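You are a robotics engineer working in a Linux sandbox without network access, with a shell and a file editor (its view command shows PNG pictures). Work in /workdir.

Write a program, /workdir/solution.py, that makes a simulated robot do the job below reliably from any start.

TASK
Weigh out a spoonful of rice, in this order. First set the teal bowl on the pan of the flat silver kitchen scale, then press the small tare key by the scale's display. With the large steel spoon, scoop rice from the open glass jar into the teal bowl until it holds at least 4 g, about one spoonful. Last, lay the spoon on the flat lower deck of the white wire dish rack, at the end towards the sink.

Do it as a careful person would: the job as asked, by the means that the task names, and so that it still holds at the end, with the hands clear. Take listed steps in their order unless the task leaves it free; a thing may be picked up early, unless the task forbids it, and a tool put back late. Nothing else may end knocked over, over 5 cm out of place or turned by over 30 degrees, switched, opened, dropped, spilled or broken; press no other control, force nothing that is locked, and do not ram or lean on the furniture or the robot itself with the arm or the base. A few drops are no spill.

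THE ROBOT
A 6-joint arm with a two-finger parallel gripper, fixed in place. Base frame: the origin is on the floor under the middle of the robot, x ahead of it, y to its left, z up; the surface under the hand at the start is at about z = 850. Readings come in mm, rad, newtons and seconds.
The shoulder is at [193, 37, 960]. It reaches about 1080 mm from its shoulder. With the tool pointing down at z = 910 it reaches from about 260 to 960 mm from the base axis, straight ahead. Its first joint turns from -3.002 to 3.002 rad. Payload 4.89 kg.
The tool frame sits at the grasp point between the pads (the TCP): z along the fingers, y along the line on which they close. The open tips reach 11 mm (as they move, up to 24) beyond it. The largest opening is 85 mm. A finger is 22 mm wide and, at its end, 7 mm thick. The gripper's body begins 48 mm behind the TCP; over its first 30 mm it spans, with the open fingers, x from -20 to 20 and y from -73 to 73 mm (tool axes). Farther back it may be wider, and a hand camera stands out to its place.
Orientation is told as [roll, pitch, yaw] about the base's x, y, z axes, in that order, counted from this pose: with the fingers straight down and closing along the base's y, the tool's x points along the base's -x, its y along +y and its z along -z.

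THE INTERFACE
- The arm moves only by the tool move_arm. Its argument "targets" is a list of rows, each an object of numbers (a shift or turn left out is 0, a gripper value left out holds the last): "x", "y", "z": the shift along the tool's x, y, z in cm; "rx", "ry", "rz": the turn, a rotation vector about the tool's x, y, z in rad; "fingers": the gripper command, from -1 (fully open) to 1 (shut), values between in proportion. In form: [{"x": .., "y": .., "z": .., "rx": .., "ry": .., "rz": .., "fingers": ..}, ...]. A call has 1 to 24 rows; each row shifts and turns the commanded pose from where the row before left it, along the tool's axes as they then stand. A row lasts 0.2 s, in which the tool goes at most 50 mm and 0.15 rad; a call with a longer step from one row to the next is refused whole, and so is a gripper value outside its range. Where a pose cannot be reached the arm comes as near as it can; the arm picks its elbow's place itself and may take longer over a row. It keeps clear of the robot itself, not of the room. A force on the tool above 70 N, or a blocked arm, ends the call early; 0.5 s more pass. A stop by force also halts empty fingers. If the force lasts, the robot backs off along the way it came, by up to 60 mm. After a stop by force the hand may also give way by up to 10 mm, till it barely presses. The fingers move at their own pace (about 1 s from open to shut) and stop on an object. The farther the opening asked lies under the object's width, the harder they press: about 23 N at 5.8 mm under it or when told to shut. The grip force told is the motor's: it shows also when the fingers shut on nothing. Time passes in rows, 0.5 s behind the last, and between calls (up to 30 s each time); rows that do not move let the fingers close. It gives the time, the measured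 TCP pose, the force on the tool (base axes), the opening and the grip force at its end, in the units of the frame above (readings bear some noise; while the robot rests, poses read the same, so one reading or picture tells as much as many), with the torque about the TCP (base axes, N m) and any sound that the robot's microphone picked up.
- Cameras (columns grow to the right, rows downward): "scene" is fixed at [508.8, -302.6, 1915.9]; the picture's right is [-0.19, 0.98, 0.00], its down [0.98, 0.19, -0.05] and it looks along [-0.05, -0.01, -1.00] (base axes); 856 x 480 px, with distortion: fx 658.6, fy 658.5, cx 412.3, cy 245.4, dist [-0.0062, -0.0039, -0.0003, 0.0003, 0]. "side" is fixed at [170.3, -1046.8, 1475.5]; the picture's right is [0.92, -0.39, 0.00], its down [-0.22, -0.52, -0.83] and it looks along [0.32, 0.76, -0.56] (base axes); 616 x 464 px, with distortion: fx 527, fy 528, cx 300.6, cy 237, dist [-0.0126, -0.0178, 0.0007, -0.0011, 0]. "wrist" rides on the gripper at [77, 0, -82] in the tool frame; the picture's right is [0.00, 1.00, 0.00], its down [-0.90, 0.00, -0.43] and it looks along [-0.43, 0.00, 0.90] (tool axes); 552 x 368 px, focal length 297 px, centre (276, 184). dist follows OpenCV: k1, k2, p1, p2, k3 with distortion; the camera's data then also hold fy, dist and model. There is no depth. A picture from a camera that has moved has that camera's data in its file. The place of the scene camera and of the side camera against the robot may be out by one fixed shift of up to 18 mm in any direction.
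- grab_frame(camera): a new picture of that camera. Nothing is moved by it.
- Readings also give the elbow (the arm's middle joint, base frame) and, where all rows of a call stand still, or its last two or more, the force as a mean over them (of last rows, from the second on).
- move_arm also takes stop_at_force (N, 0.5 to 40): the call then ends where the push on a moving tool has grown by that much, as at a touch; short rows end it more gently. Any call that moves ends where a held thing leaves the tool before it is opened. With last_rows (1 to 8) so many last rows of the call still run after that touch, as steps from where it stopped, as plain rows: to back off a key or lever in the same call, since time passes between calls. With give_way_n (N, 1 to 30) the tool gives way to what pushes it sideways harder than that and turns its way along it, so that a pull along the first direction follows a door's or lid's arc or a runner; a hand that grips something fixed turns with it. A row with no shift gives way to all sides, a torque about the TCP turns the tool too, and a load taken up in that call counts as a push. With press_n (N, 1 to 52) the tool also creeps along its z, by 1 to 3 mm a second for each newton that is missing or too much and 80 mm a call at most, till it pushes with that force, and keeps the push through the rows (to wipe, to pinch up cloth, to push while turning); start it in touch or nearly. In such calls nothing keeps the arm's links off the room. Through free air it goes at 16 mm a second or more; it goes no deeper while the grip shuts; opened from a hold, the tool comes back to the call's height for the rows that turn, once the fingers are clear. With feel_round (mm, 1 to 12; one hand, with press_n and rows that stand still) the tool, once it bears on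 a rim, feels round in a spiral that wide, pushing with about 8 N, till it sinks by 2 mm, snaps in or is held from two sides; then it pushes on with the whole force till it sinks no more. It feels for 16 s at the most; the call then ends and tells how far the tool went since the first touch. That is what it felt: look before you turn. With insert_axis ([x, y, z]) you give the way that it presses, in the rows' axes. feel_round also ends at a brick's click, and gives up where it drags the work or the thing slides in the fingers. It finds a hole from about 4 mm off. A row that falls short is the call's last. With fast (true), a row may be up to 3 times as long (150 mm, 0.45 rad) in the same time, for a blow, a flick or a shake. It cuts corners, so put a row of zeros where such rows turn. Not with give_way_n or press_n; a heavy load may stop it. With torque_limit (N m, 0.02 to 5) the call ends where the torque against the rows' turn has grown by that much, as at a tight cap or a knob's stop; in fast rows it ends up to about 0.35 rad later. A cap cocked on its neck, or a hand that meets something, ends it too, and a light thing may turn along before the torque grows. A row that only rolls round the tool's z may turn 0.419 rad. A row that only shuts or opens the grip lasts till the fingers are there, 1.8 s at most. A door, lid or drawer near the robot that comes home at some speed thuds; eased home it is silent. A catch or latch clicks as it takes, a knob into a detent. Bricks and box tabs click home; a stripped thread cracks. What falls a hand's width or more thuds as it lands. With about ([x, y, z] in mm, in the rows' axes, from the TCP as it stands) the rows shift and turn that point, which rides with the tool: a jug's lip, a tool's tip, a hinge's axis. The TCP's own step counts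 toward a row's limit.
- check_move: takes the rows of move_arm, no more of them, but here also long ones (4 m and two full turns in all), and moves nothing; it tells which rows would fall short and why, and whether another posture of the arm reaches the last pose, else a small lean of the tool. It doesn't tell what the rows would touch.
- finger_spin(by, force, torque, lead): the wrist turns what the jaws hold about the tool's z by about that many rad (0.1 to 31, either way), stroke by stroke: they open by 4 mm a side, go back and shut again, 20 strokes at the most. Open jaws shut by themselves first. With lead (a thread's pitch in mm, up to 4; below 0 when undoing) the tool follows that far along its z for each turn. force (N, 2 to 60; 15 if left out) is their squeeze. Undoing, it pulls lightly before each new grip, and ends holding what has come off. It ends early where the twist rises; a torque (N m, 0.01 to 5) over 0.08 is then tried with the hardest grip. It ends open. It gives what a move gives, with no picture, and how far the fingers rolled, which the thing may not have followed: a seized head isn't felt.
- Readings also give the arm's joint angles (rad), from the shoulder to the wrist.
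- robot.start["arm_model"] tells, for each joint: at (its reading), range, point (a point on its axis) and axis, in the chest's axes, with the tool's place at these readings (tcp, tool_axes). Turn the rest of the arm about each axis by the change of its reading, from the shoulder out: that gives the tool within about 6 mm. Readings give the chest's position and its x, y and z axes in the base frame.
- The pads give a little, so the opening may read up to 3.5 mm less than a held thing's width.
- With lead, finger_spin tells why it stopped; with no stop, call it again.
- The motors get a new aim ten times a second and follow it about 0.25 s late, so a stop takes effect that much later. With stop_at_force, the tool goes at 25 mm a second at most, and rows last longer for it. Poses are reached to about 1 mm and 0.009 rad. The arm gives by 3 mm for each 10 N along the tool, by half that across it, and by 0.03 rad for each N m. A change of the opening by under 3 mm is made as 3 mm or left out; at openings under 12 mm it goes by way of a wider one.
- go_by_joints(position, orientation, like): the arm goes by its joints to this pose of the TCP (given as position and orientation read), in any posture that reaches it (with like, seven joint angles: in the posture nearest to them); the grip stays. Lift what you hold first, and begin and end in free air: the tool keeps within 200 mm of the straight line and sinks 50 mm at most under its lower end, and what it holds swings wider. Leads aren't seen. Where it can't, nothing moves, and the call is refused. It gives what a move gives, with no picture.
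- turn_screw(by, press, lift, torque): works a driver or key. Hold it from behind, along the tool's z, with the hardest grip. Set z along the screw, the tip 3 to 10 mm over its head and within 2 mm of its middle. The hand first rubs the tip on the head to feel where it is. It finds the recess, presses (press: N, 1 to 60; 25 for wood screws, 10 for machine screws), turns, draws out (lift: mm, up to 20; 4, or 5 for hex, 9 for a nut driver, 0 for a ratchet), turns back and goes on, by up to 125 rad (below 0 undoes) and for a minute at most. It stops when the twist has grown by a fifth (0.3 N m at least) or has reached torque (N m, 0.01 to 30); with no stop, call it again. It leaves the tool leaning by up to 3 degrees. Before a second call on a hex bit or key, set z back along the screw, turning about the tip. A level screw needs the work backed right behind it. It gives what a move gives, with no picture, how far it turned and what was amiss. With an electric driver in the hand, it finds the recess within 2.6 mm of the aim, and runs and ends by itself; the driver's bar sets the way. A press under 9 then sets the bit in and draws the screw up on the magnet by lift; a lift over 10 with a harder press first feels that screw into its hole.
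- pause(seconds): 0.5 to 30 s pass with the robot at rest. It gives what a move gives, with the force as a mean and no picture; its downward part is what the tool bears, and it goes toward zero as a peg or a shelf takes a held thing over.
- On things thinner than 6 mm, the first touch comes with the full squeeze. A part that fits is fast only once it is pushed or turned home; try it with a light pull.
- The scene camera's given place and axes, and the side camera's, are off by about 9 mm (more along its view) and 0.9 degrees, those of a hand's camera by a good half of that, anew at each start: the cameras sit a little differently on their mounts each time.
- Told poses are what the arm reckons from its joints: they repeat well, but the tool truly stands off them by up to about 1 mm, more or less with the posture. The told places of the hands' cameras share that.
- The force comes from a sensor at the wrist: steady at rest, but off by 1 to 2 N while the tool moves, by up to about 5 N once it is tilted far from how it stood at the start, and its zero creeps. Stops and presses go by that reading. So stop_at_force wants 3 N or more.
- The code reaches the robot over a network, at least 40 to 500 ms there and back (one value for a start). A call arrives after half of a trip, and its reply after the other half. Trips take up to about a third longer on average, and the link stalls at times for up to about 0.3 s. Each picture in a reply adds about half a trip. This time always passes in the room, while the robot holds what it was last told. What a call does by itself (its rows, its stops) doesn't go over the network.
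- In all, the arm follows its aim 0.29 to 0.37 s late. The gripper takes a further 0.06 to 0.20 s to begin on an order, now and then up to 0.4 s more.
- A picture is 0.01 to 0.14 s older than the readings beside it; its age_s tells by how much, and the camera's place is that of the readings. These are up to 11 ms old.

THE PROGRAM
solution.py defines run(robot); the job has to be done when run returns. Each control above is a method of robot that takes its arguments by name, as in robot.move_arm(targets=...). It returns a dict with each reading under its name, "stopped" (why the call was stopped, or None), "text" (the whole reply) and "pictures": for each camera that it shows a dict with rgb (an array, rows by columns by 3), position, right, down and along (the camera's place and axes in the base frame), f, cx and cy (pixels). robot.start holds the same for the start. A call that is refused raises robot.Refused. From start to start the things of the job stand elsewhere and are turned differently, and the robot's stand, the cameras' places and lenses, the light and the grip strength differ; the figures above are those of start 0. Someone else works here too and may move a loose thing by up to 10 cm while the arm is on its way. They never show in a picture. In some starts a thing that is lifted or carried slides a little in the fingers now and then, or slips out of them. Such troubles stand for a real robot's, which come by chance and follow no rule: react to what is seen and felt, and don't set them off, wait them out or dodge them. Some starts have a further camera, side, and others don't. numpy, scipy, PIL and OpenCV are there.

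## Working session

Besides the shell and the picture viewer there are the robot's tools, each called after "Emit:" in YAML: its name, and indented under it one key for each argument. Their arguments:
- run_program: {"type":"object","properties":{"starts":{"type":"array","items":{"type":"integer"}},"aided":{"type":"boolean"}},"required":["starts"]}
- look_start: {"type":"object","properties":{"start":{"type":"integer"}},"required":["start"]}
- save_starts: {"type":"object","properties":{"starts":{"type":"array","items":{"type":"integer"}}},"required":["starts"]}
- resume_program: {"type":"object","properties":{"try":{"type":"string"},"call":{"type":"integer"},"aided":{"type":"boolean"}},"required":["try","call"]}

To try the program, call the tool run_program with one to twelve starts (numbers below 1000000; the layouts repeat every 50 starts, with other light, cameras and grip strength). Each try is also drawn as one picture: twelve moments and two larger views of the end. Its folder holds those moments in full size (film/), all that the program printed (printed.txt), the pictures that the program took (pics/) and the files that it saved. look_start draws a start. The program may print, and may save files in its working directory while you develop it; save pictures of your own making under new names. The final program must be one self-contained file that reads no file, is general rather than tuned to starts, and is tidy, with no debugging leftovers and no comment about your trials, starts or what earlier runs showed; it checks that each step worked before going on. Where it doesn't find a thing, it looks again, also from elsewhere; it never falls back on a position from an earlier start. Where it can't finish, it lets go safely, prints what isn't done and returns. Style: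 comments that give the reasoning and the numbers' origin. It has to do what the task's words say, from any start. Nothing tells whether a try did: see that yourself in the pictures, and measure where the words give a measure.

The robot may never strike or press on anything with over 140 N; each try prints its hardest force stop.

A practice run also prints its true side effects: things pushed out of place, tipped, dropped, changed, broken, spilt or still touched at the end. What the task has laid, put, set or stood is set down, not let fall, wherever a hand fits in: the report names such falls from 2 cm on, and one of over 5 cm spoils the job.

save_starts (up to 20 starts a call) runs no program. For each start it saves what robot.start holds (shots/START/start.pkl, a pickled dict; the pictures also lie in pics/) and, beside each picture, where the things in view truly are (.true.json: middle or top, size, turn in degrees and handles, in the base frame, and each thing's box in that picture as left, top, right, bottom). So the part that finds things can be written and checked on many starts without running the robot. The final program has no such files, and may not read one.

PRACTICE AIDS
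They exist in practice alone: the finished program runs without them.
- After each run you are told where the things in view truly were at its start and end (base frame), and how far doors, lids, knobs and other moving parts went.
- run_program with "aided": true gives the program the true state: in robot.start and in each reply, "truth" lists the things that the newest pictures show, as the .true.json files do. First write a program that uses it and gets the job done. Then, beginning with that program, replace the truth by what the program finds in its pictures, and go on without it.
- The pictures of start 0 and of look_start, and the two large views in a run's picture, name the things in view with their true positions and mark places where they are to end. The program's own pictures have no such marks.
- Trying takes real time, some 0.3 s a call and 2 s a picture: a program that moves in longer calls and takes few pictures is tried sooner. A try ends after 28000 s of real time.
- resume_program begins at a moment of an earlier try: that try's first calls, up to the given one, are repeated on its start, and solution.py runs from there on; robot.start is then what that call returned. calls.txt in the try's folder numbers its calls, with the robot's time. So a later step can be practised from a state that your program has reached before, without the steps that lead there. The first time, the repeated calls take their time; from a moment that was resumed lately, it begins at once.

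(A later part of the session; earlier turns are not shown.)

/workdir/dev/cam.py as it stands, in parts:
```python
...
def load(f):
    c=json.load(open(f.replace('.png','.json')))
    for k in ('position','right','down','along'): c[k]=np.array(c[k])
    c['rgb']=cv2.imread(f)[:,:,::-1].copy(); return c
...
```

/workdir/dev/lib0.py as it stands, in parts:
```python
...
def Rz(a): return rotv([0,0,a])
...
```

View /workdir/dev/m3.png

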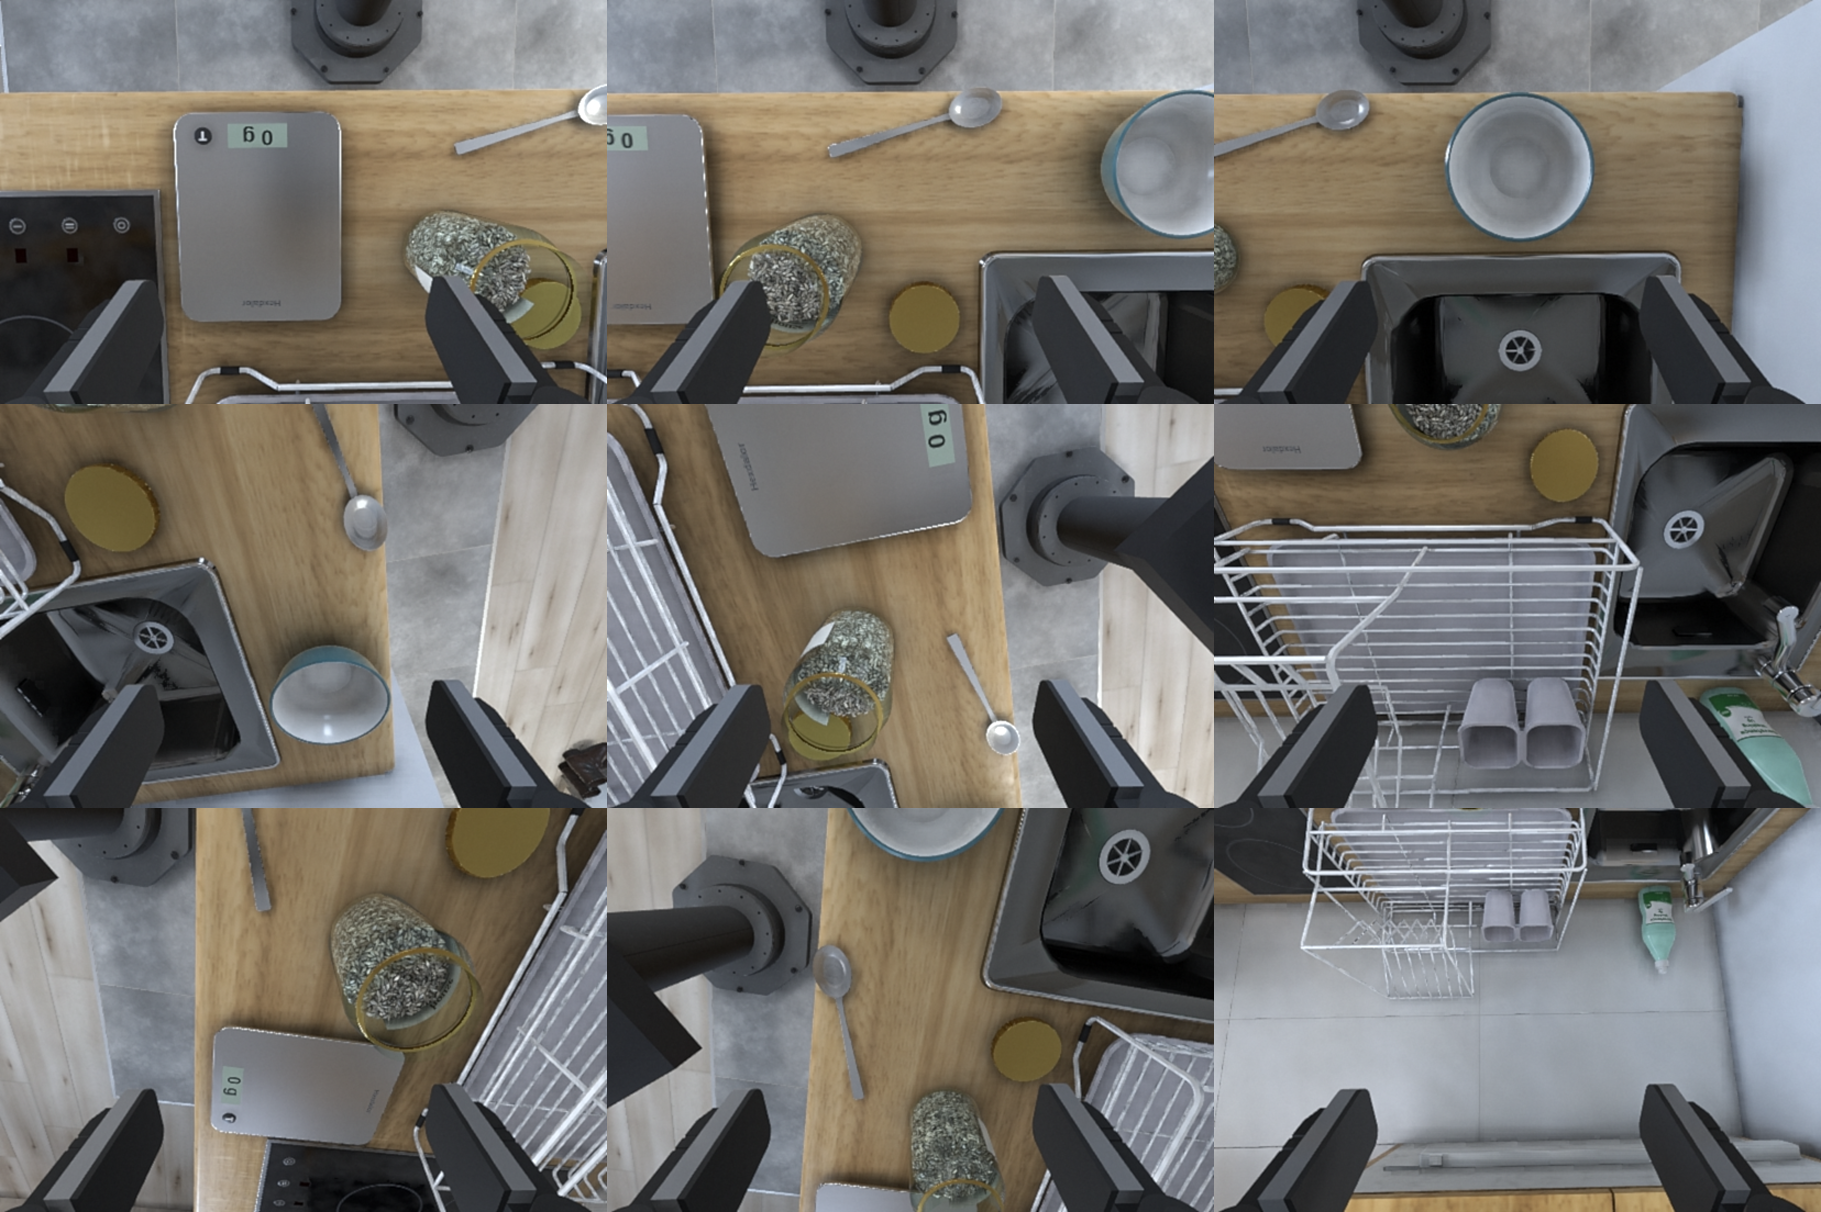

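```bash
cd /workdir && ls -la . dev runs | head -100 && cat dev/lib0.py && cat dev/cam.py && cat dev/mont.py
```

```text
.:
total 32
drwxr-xr-x  7 agent agent 4096 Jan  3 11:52 .
drwxr-xr-x 22 root  root  4096 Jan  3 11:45 ..
drwxr-xr-x  3 agent agent 4096 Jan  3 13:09 dev
drwxr-xr-x  2 agent agent 4096 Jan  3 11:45 pics
drwxr-xr-x 15 agent agent 4096 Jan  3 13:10 runs
drwxr-xr-x 22 agent agent 4096 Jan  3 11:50 shots
-rw-r--r--  1 agent agent 1075 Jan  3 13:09 solution.py
drwxr-xr-x  3 agent agent 4096 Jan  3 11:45 start0

dev:
total 6276
drwxr-xr-x 3 agent agent    4096 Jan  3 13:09 .
drwxr-xr-x 7 agent agent    4096 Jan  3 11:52 ..
drwxr-xr-x 2 agent agent    4096 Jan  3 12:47 __pycache__
-rw-r--r-- 1 agent agent     722 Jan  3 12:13 cam.py
-rw-r--r-- 1 agent agent     553 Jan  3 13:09 exp_scoop.py
-rw-r--r-- 1 agent agent    2428 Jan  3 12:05 lib0.py
-rw-r--r-- 1 agent agent 1170370 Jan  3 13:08 m1.png
-rw-r--r-- 1 agent agent 2193841 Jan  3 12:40 m2.png
-rw-r--r-- 1 agent agent 3020401 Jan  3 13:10 m3.png
-rw-r--r-- 1 agent agent     624 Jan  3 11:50 mont.py
-rw-r--r-- 1 agent agent    2321 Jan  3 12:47 sc.py
-rw-r--r-- 1 agent agent     326 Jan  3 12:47 show.py

runs:
total 60
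drwxr-xr-x 15 agent agent 4096 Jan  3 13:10 .
drwxr-xr-x  7 agent agent 4096 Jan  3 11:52 ..
drwxr-xr-x  4 agent agent 4096 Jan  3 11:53 002_start0
drwxr-xr-x  4 agent agent 4096 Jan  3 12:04 003_start0
drwxr-xr-x  4 agent agent 4096 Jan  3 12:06 004_start0
drwxr-xr-x  4 agent agent 4096 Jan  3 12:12 005_start0
drwxr-xr-x  4 agent agent 4096 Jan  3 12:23 006_start0
drwxr-xr-x  4 agent agent 4096 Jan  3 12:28 007_start0
drwxr-xr-x  4 agent agent 4096 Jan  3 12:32 008_start0
drwxr-xr-x  4 agent agent 4096 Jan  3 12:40 009_start0
drwxr-xr-x  4 agent agent 4096 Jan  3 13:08 010_start0
drwxr-xr-x  4 agent agent 4096 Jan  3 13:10 011_start0
drwxr-xr-x  4 agent agent 4096 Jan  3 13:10 011_start1
drwxr-xr-x  4 agent agent 4096 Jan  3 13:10 011_start2
drwxr-xr-x  4 agent agent 4096 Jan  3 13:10 011_start3
import numpy as np, cv2, os, pickle
from scipy.spatial.transform import Rotation as Rot
R0=np.diag([-1.,1.,-1.])
def rotv(v): return Rot.from_rotvec(v).as_matrix()
def Rz(a): return rotv([0,0,a])
def Ry(a): return rotv([0,a,0])
def Rx(a): return rotv([a,0,0])
def pose_of(r): return np.array(r['position'],float), Rot.from_euler('xyz',r['orientation']).as_matrix()@R0
class Arm:
    def __init__(s,robot):
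        s.robot=robot; s.take(robot.start); s.truth={}
        s.note(robot.start)
    def note(s,r):
        for t in r.get('truth',[]) or []: s.truth[t['name']]=t
    def take(s,r):
        s.r=r; s.p,s.R=pose_of(r)
    def rows(s,way,step=40,turn=0.12,fingers=None):
        rows=[];p,R=s.p,s.R
        for q,Q in way:
            q=np.array(q,float)
            rv=Rot.from_matrix(R.T@Q).as_rotvec()
            n=max(1,int(np.ceil(max(np.linalg.norm(q-p)/step,np.linalg.norm(rv)/turn))))
            for i in range(n):
                Ri=R@rotv(rv*i/n); d=Ri.T@(q-p)/n/10
                row=dict(x=d[0],y=d[1],z=d[2],rx=rv[0]/n,ry=rv[1]/n,rz=rv[2]/n)
                if fingers is not None: row['fingers']=fingers
                rows.append({k:float(v) for k,v in row.items()})
            p,R=q,Q
        return rows
    def path(s,way,step=40,turn=0.12,fingers=None,**kw):
        rows=s.rows(way,step,turn,fingers)
        for i in range(0,len(rows),24):
            r=s.robot.move_arm(targets=rows[i:i+24],**kw); s.take(r); s.note(r)
            if r['stopped']: print('STOP',r['stopped']); break
        return r
    def go(s,p,R=None,**kw): return s.path([(p,s.R if R is None else R)],**kw)
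    def grip(s,f):
        r=s.robot.move_arm(targets=[dict(fingers=float(f))]); s.take(r); return r
    def look(s,cam='wrist'):
        r=s.robot.grab_frame(camera=cam); s.note(r); return r['pictures'][cam]
CAM=np.array([77,0,-82.]); ALONG=np.array([-0.43,0,0.9028])
def view_pose(target,dist,yaw,pitch):
    R=Rz(yaw)@Ry(pitch)@R0
    return np.array(target)-R@ALONG*dist-R@CAM,R
def brief(r): return ' '.join(f"{k}={r[k]}" for k in ('time_s','position','orientation','wrist_force','moment','opening','gripper_force','heard','joint angles') if k in r)+(' STOP' if r['stopped'] else '')
def tr(T,n): return n,{k:v for k,v in T[n].items() if k not in('name','size')}
Z=np.array([0,0,1.])
def spoon_R(head,pitch):
    # tool x has heading `head`, dips by pitch below horizontal
    return Rz(head+np.pi)@Ry(-pitch)@R0
import json,cv2,numpy as np
def load(f):
    c=json.load(open(f.replace('.png','.json')))
    for k in ('position','right','down','along'): c[k]=np.array(c[k])
    c['rgb']=cv2.imread(f)[:,:,::-1].copy(); return c
def proj(c,P):
    P=np.atleast_2d(P)-c['position']; z=P@c['along']
    return np.stack([c['cx']+c['f']*(P@c['right'])/z,c['cy']+c['f']*(P@c['down'])/z],-1)
def hit(c,uv,z):
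    uv=np.atleast_2d(uv).astype(float)
    d=c['along']+np.outer((uv[:,0]-c['cx'])/c['f'],c['right'])+np.outer((uv[:,1]-c['cy'])/c['f'],c['down'])
    return c['position']+d*((z-c['position'][2])/d[:,2])[:,None]
def crop(f,x0,y0,x1,y1,s):
    return cv2.resize(cv2.imread(f)[y0:y1,x0:x1],None,fx=s,fy=s,interpolation=cv2.INTER_CUBIC)
import sys,cv2,numpy as np
def mont(files,cols,out,scale=1.0,size=None):
    ims=[cv2.imread(f) if isinstance(f,str) else f for f in files]
    ims=[i for i in ims if i is not None]
    if size is None: size=(int(ims[0].shape[1]*scale),int(ims[0].shape[0]*scale))
    ims=[cv2.resize(i,size,interpolation=cv2.INTER_AREA if i.shape[1]>size[0] else cv2.INTER_CUBIC) for i in ims]
    while len(ims)%cols: ims.append(np.zeros_like(ims[0]))
    cv2.imwrite(out,np.vstack([np.hstack(ims[i:i+cols]) for i in range(0,len(ims),cols)]))
if __name__=='__main__':
    mont(sys.argv[4:],int(sys.argv[2]),sys.argv[1],float(sys.argv[3]))
```

```bash
cd /workdir && cat dev/sc.py && cat dev/exp_scoop.py && cat solution.py
```

```text
from lib0 import *
al=0.9; tip=np.array([87.4,0.2,146.7]); jar=np.array([465.,-428,0]); e=np.array([-0.71672593,-0.69735496,0]); h2=np.arctan2(e[1],e[0])
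pan=np.array([317.,-572,0])
def pose(x,z,th,o=jar):
    R=spoon_R(h2,np.radians(th)-al); return o+e*x+Z*z-R@tip,R
def state(a):
    T={t['name']:t for t in a.r['truth']}
    s=T['spoon']; j=T['rice jar']
    q=a.p+a.R@tip; th=np.degrees(np.arcsin(-(a.R@[np.cos(al),0,np.sin(al)])[2]))
    return f"hand tip {(q-jar)@e:.1f},{q[2]:.1f},{th:.1f} | spoon x {(np.array(s['centre'])-jar)@e:.1f} z {s['centre'][2]} tilt {s['tilt']} {s['foot_top_z']} | jar {(np.array(j['centre'])-jar)@e:.1f} {j['tilt']} {j['foot_top_z']} F {np.array(a.r['wrist_force'])@e:.1f} {a.r['wrist_force'][2]}"
tip=np.array([92.1,0.2,143.0])
def theta(x,z,piv=-29.0):
    dx,dz=x-piv,998-z
    return np.degrees(np.arctan2(dz,dx)+np.arcsin(6/np.hypot(dx,dz)))
def pour(a,show=True):
    a.go(*pose(29,1018,0),step=5,turn=0.05)
    if show: a.look()
    a.go(*pose(10,1018,0,pan),step=15,turn=0.05)
    a.path([pose(12,985,12,pan),pose(12,950,25,pan),pose(8,920,40,pan),pose(0,905,60,pan),pose(-5,905,75,pan)],step=6,turn=0.05)
    a.robot.pause(seconds=0.5)
    a.go(*pose(0,1020,65,pan),step=20)
    c=a.look(); print([t for t in a.r['truth'] if t['name'] in('bowl',)])
import sc as _sc
def retip(a):
    # in-hand pose from the truth
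    global tip,al
    s=[t for t in a.r['truth'] if t['name']=='spoon'][0]
    lo,hi=s['foot_top_z']; th=np.radians(s['tilt'])
    th_hand=np.arcsin(-(a.R@[1,0,0])[2])
    al=th-th_hand
    d=e*np.cos(th)-Z*np.sin(th); n=e*np.sin(th)+Z*np.cos(th)
    tip=a.R.T@(np.array(s['centre'])+94.5*d+3*n-a.p); tip[1]=0.2
    print('retip',np.round(tip,1),round(al,3))
def pour(a):
    a.go(*pose(27,1018,0),step=5,turn=0.05)
    a.look()
    a.go(*pose(10,1018,0,pan),step=15,turn=0.05)
    a.path([pose(12,985,12,pan),pose(12,950,25,pan),pose(8,920,40,pan),pose(0,905,60,pan),pose(-5,905,80,pan),pose(-5,905,100,pan)],step=8,turn=0.08)
    a.robot.pause(seconds=0.5)
    a.go(*pose(0,1020,65,pan),step=20)
    a.look(); a.look('side')
    a.go(*pose(5,1020,65),step=30)
    retip(a)
def scoop(a,pts,**kw):
    for p in pts:
        x,z=p[:2]; th=p[2] if len(p)>2 else theta(x,z)
        a.go(*pose(x,z,th),**(kw or dict(step=4,turn=0.04))); print(x,z,round(th),state(a))
import sys,os
sys.path.insert(0,'/workdir/dev')
from sc import *
def run(robot):
    a=Arm(robot); T=a.truth
    out=[(36,946),(28,958),(27,970),(27,980),(27,992),(27,1007)]
    for pts in ([(5,1005,70),(5,935,70),(14,920,62),(30,912),(38,918),(38,932)],
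                [(5,1005,70),(5,935,70),(14,920,62),(30,912),(38,918),(38,932)],
                [(0,1005,75),(-8,930,78),(-2,912,76),(15,908),(30,912),(38,920),(38,932)],
                [(0,1005,75),(-8,930,78),(-2,912,76),(15,908),(30,912),(38,920),(38,932)]):
        scoop(a,pts+out); pour(a)
import sys,os,time
sys.path.insert(0,'/workdir/dev')
from lib0 import *
def run(robot):
    t0=time.time()
    a=Arm(robot); T=a.truth
    pan=np.array(T['kitchen scale pan']['top']); pan[2]=0
    yaw=np.radians(T['kitchen scale pan']['yaw']+90)
    V=Rz(yaw)@[1,0,0]; U=Rz(yaw)@[0,1,0]
    K=lambda u,v,z: pan+U*u+V*v+Z*z
    a.go([a.p[0],a.p[1],1200])
    data=[]
    for tg,d,y,pt in [(K(40,-30,850),370,0,0.35),(K(290,-30,850),370,0,0.35),(K(540,-30,850),370,0,0.35),
                      (K(450,-50,850),380,1.4,-0.1),(K(170,-40,850),380,1.4,0.1),(K(248,260,900),440,0,-0.1),(K(100,-40,850),380,-1.4,-0.1),(K(330,-50,850),380,-1.4,0.1),
                      (K(248,300,1200),620,0,-0.95)]:
        p,R=view_pose(tg,d,yaw+y,pt)
        r=a.go(p,R,step=48,turn=0.145)
        print(np.round(p-a.p,1),brief(r),round(time.time()-t0))
        c=a.look(); data.append((c,a.p,a.R,dict(T)))
    pickle.dump((robot.start,data),open('data.pkl','wb'))
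    print(robot.check_move(targets=[dict(z=5.0)]))
    print(robot.check_move(targets=[dict(z=5.0),dict(x=40.0),dict(z=30.)]))
```

View /workdir/dev/m3.png

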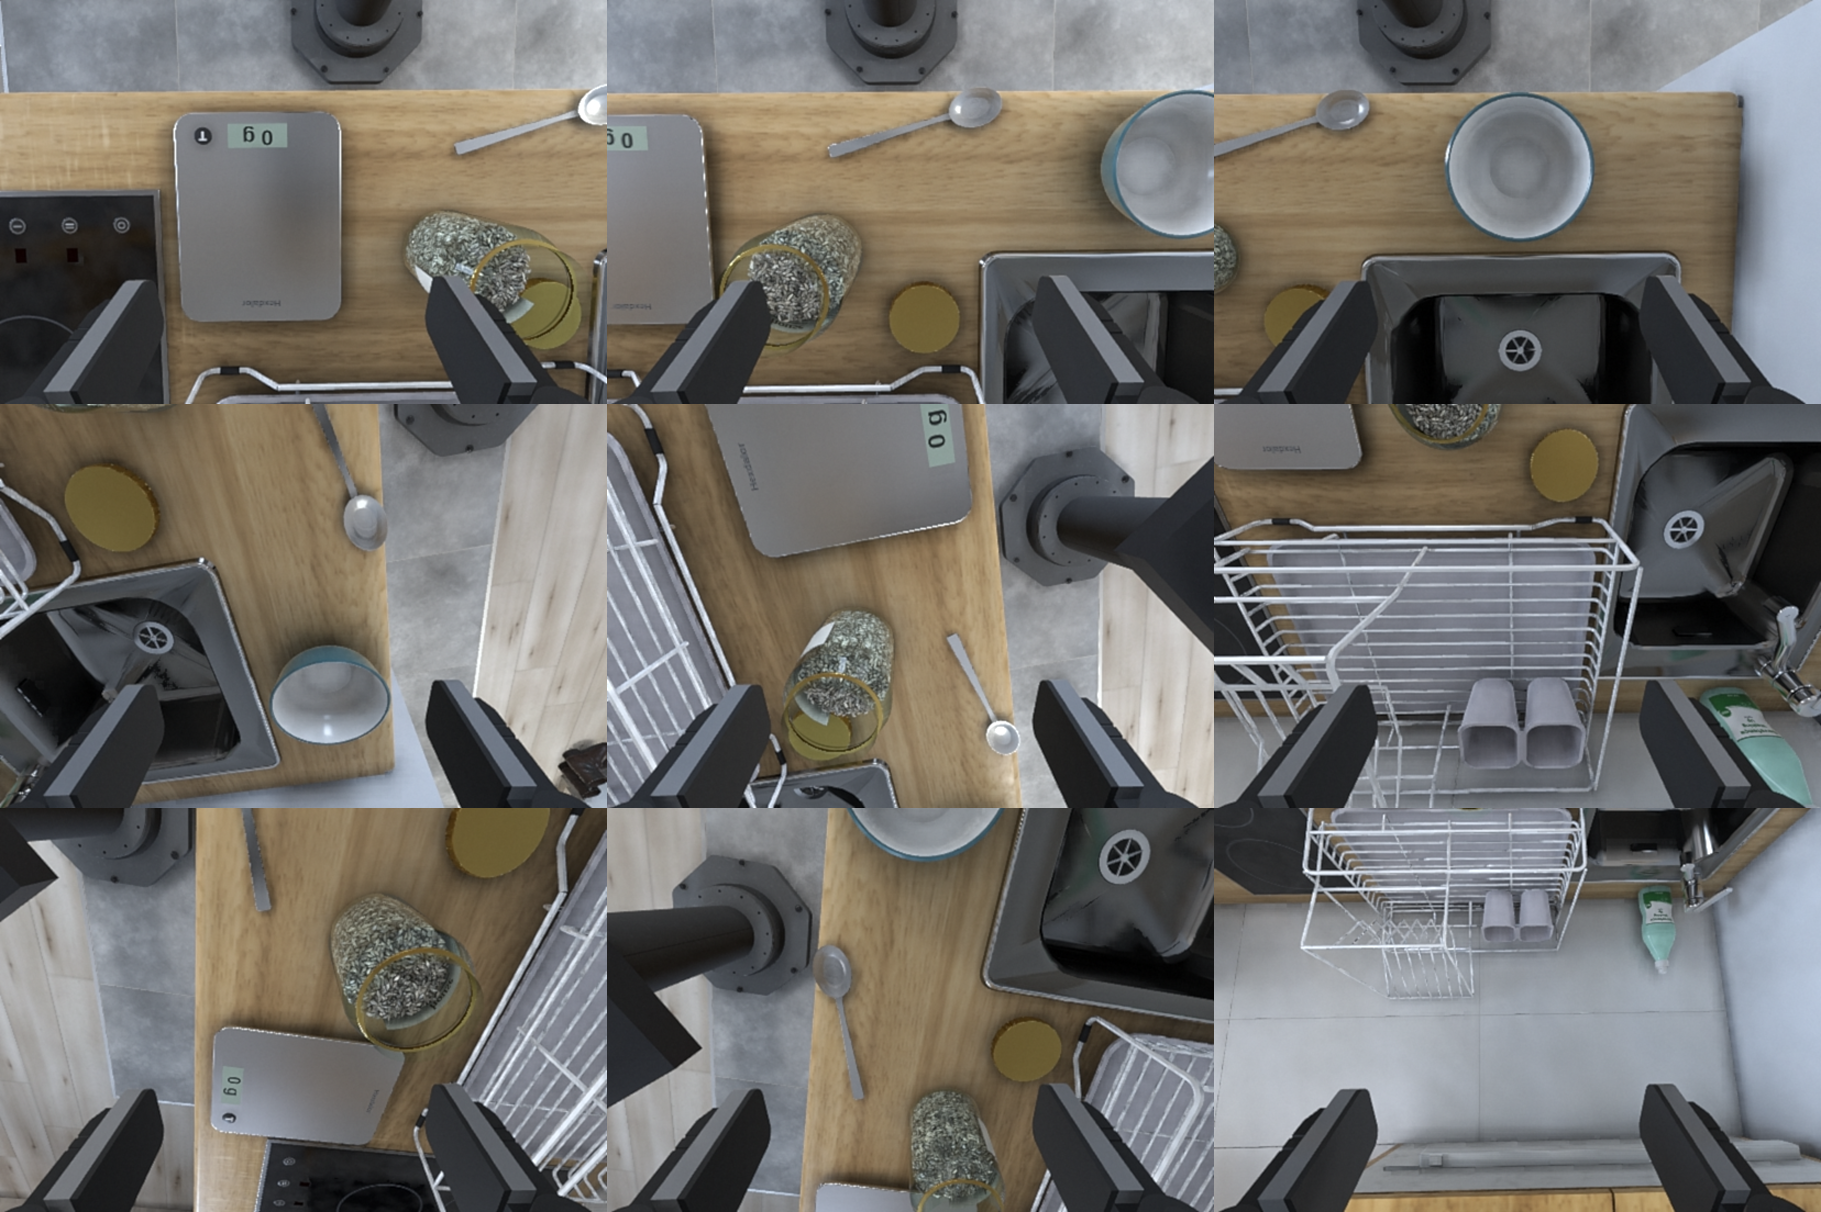

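```bash
cd /workdir && python3 -c "
import pickle,numpy as np
s,d=pickle.load(open('runs/011_start0/data.pkl','rb'))
print({k:v for k,v in s.items() if k not in ('pictures','truth','text')})
for t in s['truth']: print(t)
for k,t in d[-1][3].items(): print(k,t)
print({k:{kk:vv for kk,vv in v.items() if kk!='rgb'} for k,v in s['pictures'].items()})
"; ls runs/011_start0 runs/011_start0/film
```

```text
{'stopped': None, 'time_s': 0.0, 'position': [302.2, -365.9, 1214.3], 'orientation': [0.0, 0.0, 0.0], 'wrist_force': [0.0, 0.0, 0.0], 'moment': [0.0, 0.0, 0.0], 'opening': 85.1, 'gripper_force': 0.0, 'joint angles': [-1.297, -0.157, 0.0, 1.532, 1.374, 1.571, -1.297], 'elbow': [49.2, 66.0, 1380.0], 'chest position': [-0.0, 0.1, 960.1], 'chest axes': [[1.0, 0.0, 0.0], [0.0, 1.0, 0.0], [0.0, 0.0, 1.0]], 'arm_model': {'at': [-1.29608, -0.15778, 0.0, 1.53205, 1.37445, 1.57097, -1.29661], 'range': [[-2.96706, 2.96706], [-1.65806, 1.95477], [0.0, 0.0], [0.03491, 2.86234], [-1.15192, 4.76475], [-2.96706, 2.96706], [-3.05433, 3.05433]], 'point': [[60.0, 0.0, 0.0], [192.8, 37.4, 0.0], [192.8, 37.4, 0.0], [48.6, 66.2, 419.7], [152.9, -303.9, 496.3], [275.1, -269.4, 496.3], [302.2, -365.7, 396.3]], 'axis': [[0.0, 0.0, 1.0], [0.9625, 0.2712, 0.0], [0.0, 0.0, 0.0], [0.9625, 0.2712, 0.0], [-0.9625, -0.2712, 0.0], [-0.2712, 0.9625, -0.0003], [0.0, -0.0003, -1.0]], 'slides': [False, False, False, False, False, False, False], 'tcp': [302.2, -365.7, 254.3], 'tool_axes': [[-1.0, -0.0004, 0.0], [-0.0004, 1.0, -0.0003], [0.0, -0.0003, -1.0]]}}
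{'name': 'bowl', 'centre': [608.0, -102.0, 880.0], 'size': [136.0, 133.0, 59.0], 'yaw': -50.0, 'tilt': 0, 'foot_top_z': [850.0, 909.0]}
{'name': 'kitchen scale pan', 'top': [317.0, -572.0, 868.0], 'size': [146.0, 140.0], 'yaw': -129.0}
{'name': 'kitchen scale tare button', 'centre': [202.0, -549.0, 869.0], 'handles': [[202.0, -549.0, 871.0]], 'moves': 'slides', 'axis': [0.0, 0.0, -1.0], 'now': -0.0, 'shut_open': [0.0, 2.0]}
{'name': 'spoon', 'centre': [417.0, -266.0, 853.0], 'size': [189.0, 39.0, 6.0], 'yaw': 67.0, 'tilt': 0, 'foot_top_z': [850.0, 856.0]}
{'name': 'rice jar', 'centre': [458.0, -431.0, 924.0], 'size': [90.0, 90.0, 148.0], 'yaw': 37.0, 'tilt': 0, 'foot_top_z': [850.0, 998.0]}
{'name': 'dish rack', 'top': [703.0, -566.0, 901.0], 'size': [170.0, 220.0], 'yaw': -129.0}
{'name': 'kitchen scale', 'centre': [303.0, -561.0, 859.0], 'size': [170.0, 220.0, 18.0], 'yaw': -129.0, 'tilt': 0, 'foot_top_z': [850.0, 868.0]}
bowl {'name': 'bowl', 'centre': [608.0, -102.0, 880.0], 'size': [136.0, 133.0, 59.0], 'yaw': -50.0, 'tilt': 0, 'foot_top_z': [850.0, 909.0]}
kitchen scale pan {'name': 'kitchen scale pan', 'top': [317.0, -572.0, 868.0], 'size': [146.0, 140.0], 'yaw': -129.0}
kitchen scale tare button {'name': 'kitchen scale tare button', 'centre': [202.0, -549.0, 869.0], 'handles': [[202.0, -549.0, 871.0]], 'moves': 'slides', 'axis': [0.0, 0.0, -1.0], 'now': -0.0, 'shut_open': [0.0, 2.0]}
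spoon {'name': 'spoon', 'centre': [417.0, -266.0, 853.0], 'size': [189.0, 39.0, 6.0], 'yaw': 67.0, 'tilt': 0, 'foot_top_z': [850.0, 856.0]}
rice jar {'name': 'rice jar', 'centre': [458.0, -431.0, 924.0], 'size': [90.0, 90.0, 148.0], 'yaw': 37.0, 'tilt': 0, 'foot_top_z': [850.0, 998.0]}
dish rack {'name': 'dish rack', 'top': [703.0, -566.0, 901.0], 'size': [170.0, 220.0], 'yaw': -129.0}
kitchen scale {'name': 'kitchen scale', 'centre': [303.0, -561.0, 859.0], 'size': [170.0, 220.0, 18.0], 'yaw': -129.0, 'tilt': 0, 'foot_top_z': [850.0, 868.0]}
lid {'name': 'lid', 'centre': [584.0, -390.0, 858.0], 'size': [77.0, 76.0, 15.0], 'yaw': 141.0, 'tilt': 0, 'foot_top_z': [850.0, 865.0]}
hob power key {'name': 'hob power key', 'centre': [215.0, -680.0, 856.0], 'handles': [[215.0, -680.0, 857.0]], 'moves': 'slides', 'axis': [0.0, 0.0, -1.0], 'now': -0.0, 'shut_open': [0.0, 2.0]}
back ring key {'name': 'back ring key', 'centre': [180.0, -722.0, 856.0], 'handles': [[180.0, -722.0, 857.0]], 'moves': 'slides', 'axis': [0.0, 0.0, -1.0], 'now': -0.0, 'shut_open': [0.0, 2.0]}
front ring key {'name': 'front ring key', 'centre': [145.0, -765.0, 856.0], 'handles': [[145.0, -765.0, 857.0]], 'moves': 'slides', 'axis': [0.0, 0.0, -1.0], 'now': -0.0, 'shut_open': [0.0, 2.0]}
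drip tray {'name': 'drip tray', 'centre': [663.0, -663.0, 869.0], 'size': [410.0, 300.0, 17.0], 'yaw': -129.0, 'tilt': 0, 'foot_top_z': [860.0, 877.0]}
tap spout {'name': 'tap spout', 'centre': [978.0, -294.0, 902.0], 'handles': [[941.0, -289.0, 920.0]], 'moves': 'turns', 'axis': [0.0, 0.0, 1.0], 'pivot': [1046.0, -302.0, 850.0], 'now': 0.0, 'shut_open': [-28.0, 28.0]}
cutlery cup {'name': 'cutlery cup', 'centre': [799.0, -629.0, 948.0], 'size': [157.0, 88.0, 93.0], 'yaw': -129.0, 'tilt': 0, 'foot_top_z': [902.0, 995.0]}
{'scene': {'position': array([ 508.8, -302.6, 1915.9]), 'right': array([-0.1897,  0.9818,  0.    ]), 'down': array([ 0.9805,  0.1894, -0.0524]), 'along': array([-0.0515, -0.0099, -0.9986]), 'f': 658.6, 'cx': 412.3, 'cy': 245.4, 'fy': 658.5, 'dist': array([-0.0062, -0.0039, -0.0003,  0.0003,  0.    ]), 'model': 'radial', 'age_s': 0.092}, 'wrist': {'position': array([ 225.4, -365.8, 1295.9]), 'right': array([-2.0e-04,  1.0e+00, -1.3e-03]), 'down': array([9.029e-01, 8.000e-04, 4.299e-01]), 'along': array([ 0.4299, -0.0011, -0.9029]), 'f': 296.7, 'cx': 276.0, 'cy': 184.0, 'age_s': 0.042}, 'side': {'position': array([  170.3, -1046.8,  1475.5]), 'right': array([ 0.9218, -0.3878,  0.    ]), 'down': array([-0.2175, -0.517 , -0.8279]), 'along': array([ 0.321 ,  0.7631, -0.5609]), 'f': 527.0, 'cx': 300.6, 'cy': 237.0, 'fy': 528.0, 'dist': array([-0.0126, -0.0178,  0.0007, -0.0011,  0.    ]), 'model': 'radial', 'age_s': 0.077}}
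runs/011_start0:
calls.txt
data.pkl
film
film.png
pics
printed.txt
solution.py

runs/011_start0/film:
00_0s.png
01_0s.png
02_5s.png
03_5s.png
04_5s.png
05_10s.png
06_10s.png
07_17s.png
08_17s.png
09_17s.png
10_22s.png
11_22s.png
```

View /workdir/start0/pics/000_side.png

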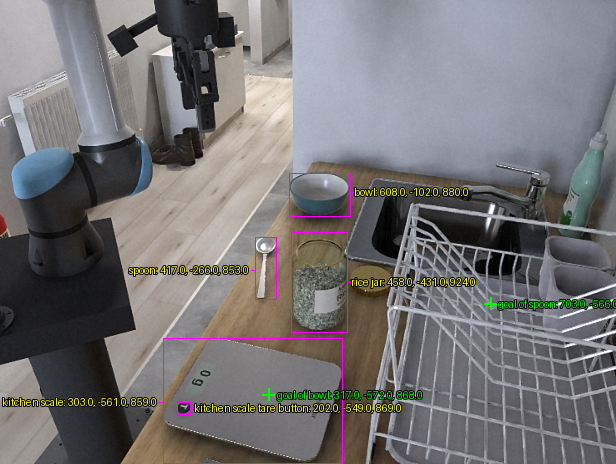

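View /workdir/start0/pics/000_scene.png

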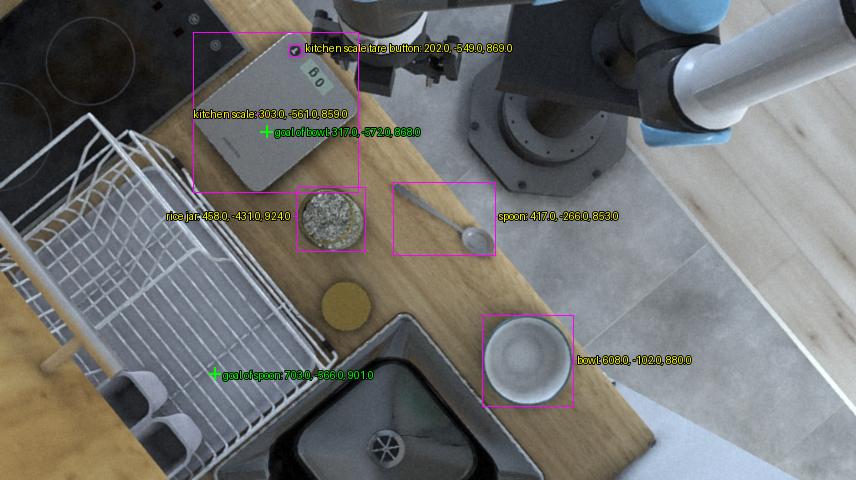

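View /workdir/runs/011_start0/film.png

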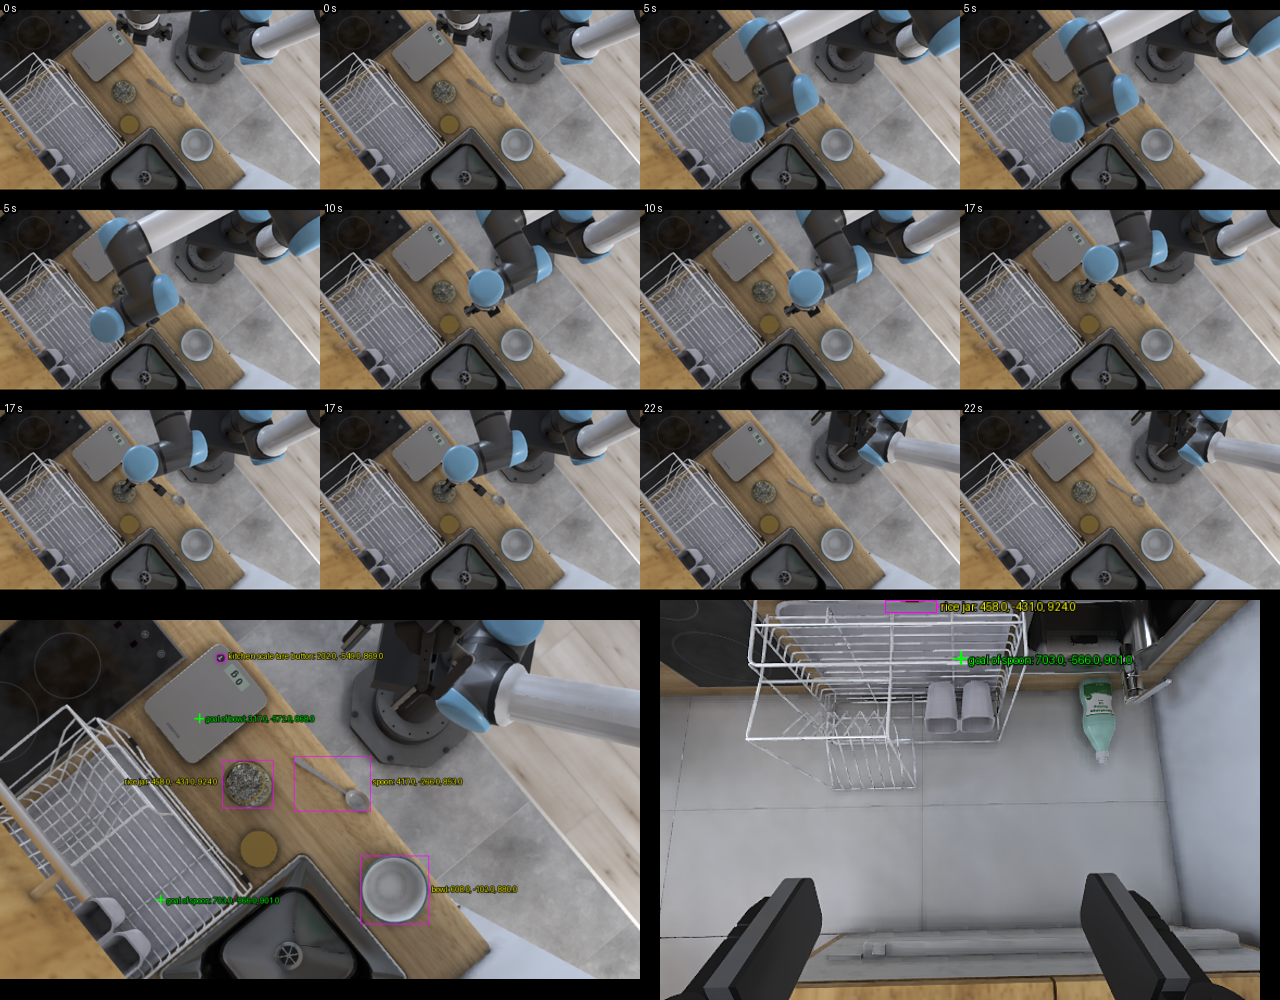

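```bash
cd /workdir && ls runs/011_start0/pics && cat > dev/kf.py <<'EOF'
import numpy as np,pickle,cv2
from lib0 import *
from cam import *
def kframe(T):
    pan=np.array(T['kitchen scale pan']['top']); pan[2]=0
    yaw=np.radians(T['kitchen scale pan']['yaw']+90)
    V=Rz(yaw)@[1,0,0]; U=Rz(yaw)@[0,1,0]
    return pan,np.stack([U,V,Z],1),yaw
def ray(c,uv):
    d=c['along']+(uv[0]-c['cx'])/c['f']*c['right']+(uv[1]-c['cy'])/c['f']*c['down']; return c['position'],d/np.linalg.norm(d)
def tri(rays):
    A=sum(np.eye(3)-np.outer(d,d) for o,d in rays); b=sum((np.eye(3)-np.outer(d,d))@o for o,d in rays)
    p=np.linalg.solve(A,b); return p,[np.linalg.norm(np.cross(p-o,d)) for o,d in rays]
EOF
cd dev && python3 -c "
from kf import *
s,d=pickle.load(open('../runs/011_start0/data.pkl','rb'))
a=cv2.resize(d[5][0]['rgb'][:,:,::-1],None,fx=2,fy=2,interpolation=cv2.INTER_CUBIC)
b=cv2.resize(d[8][0]['rgb'][:,:,::-1],None,fx=2,fy=2,interpolation=cv2.INTER_CUBIC)
cv2.imwrite('m1.png',np.vstack([a,b]))
"
```

```text
000_scene.json
000_scene.png
000_side.json
000_side.png
000_wrist.json
000_wrist.png
003_wrist.json
003_wrist.png
006_wrist.json
006_wrist.png
008_wrist.json
008_wrist.png
011_wrist.json
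011_wrist.png
013_wrist.json
013_wrist.png
015_wrist.json
015_wrist.png
018_wrist.json
018_wrist.png
020_wrist.json
020_wrist.png
022_wrist.json
022_wrist.png
```

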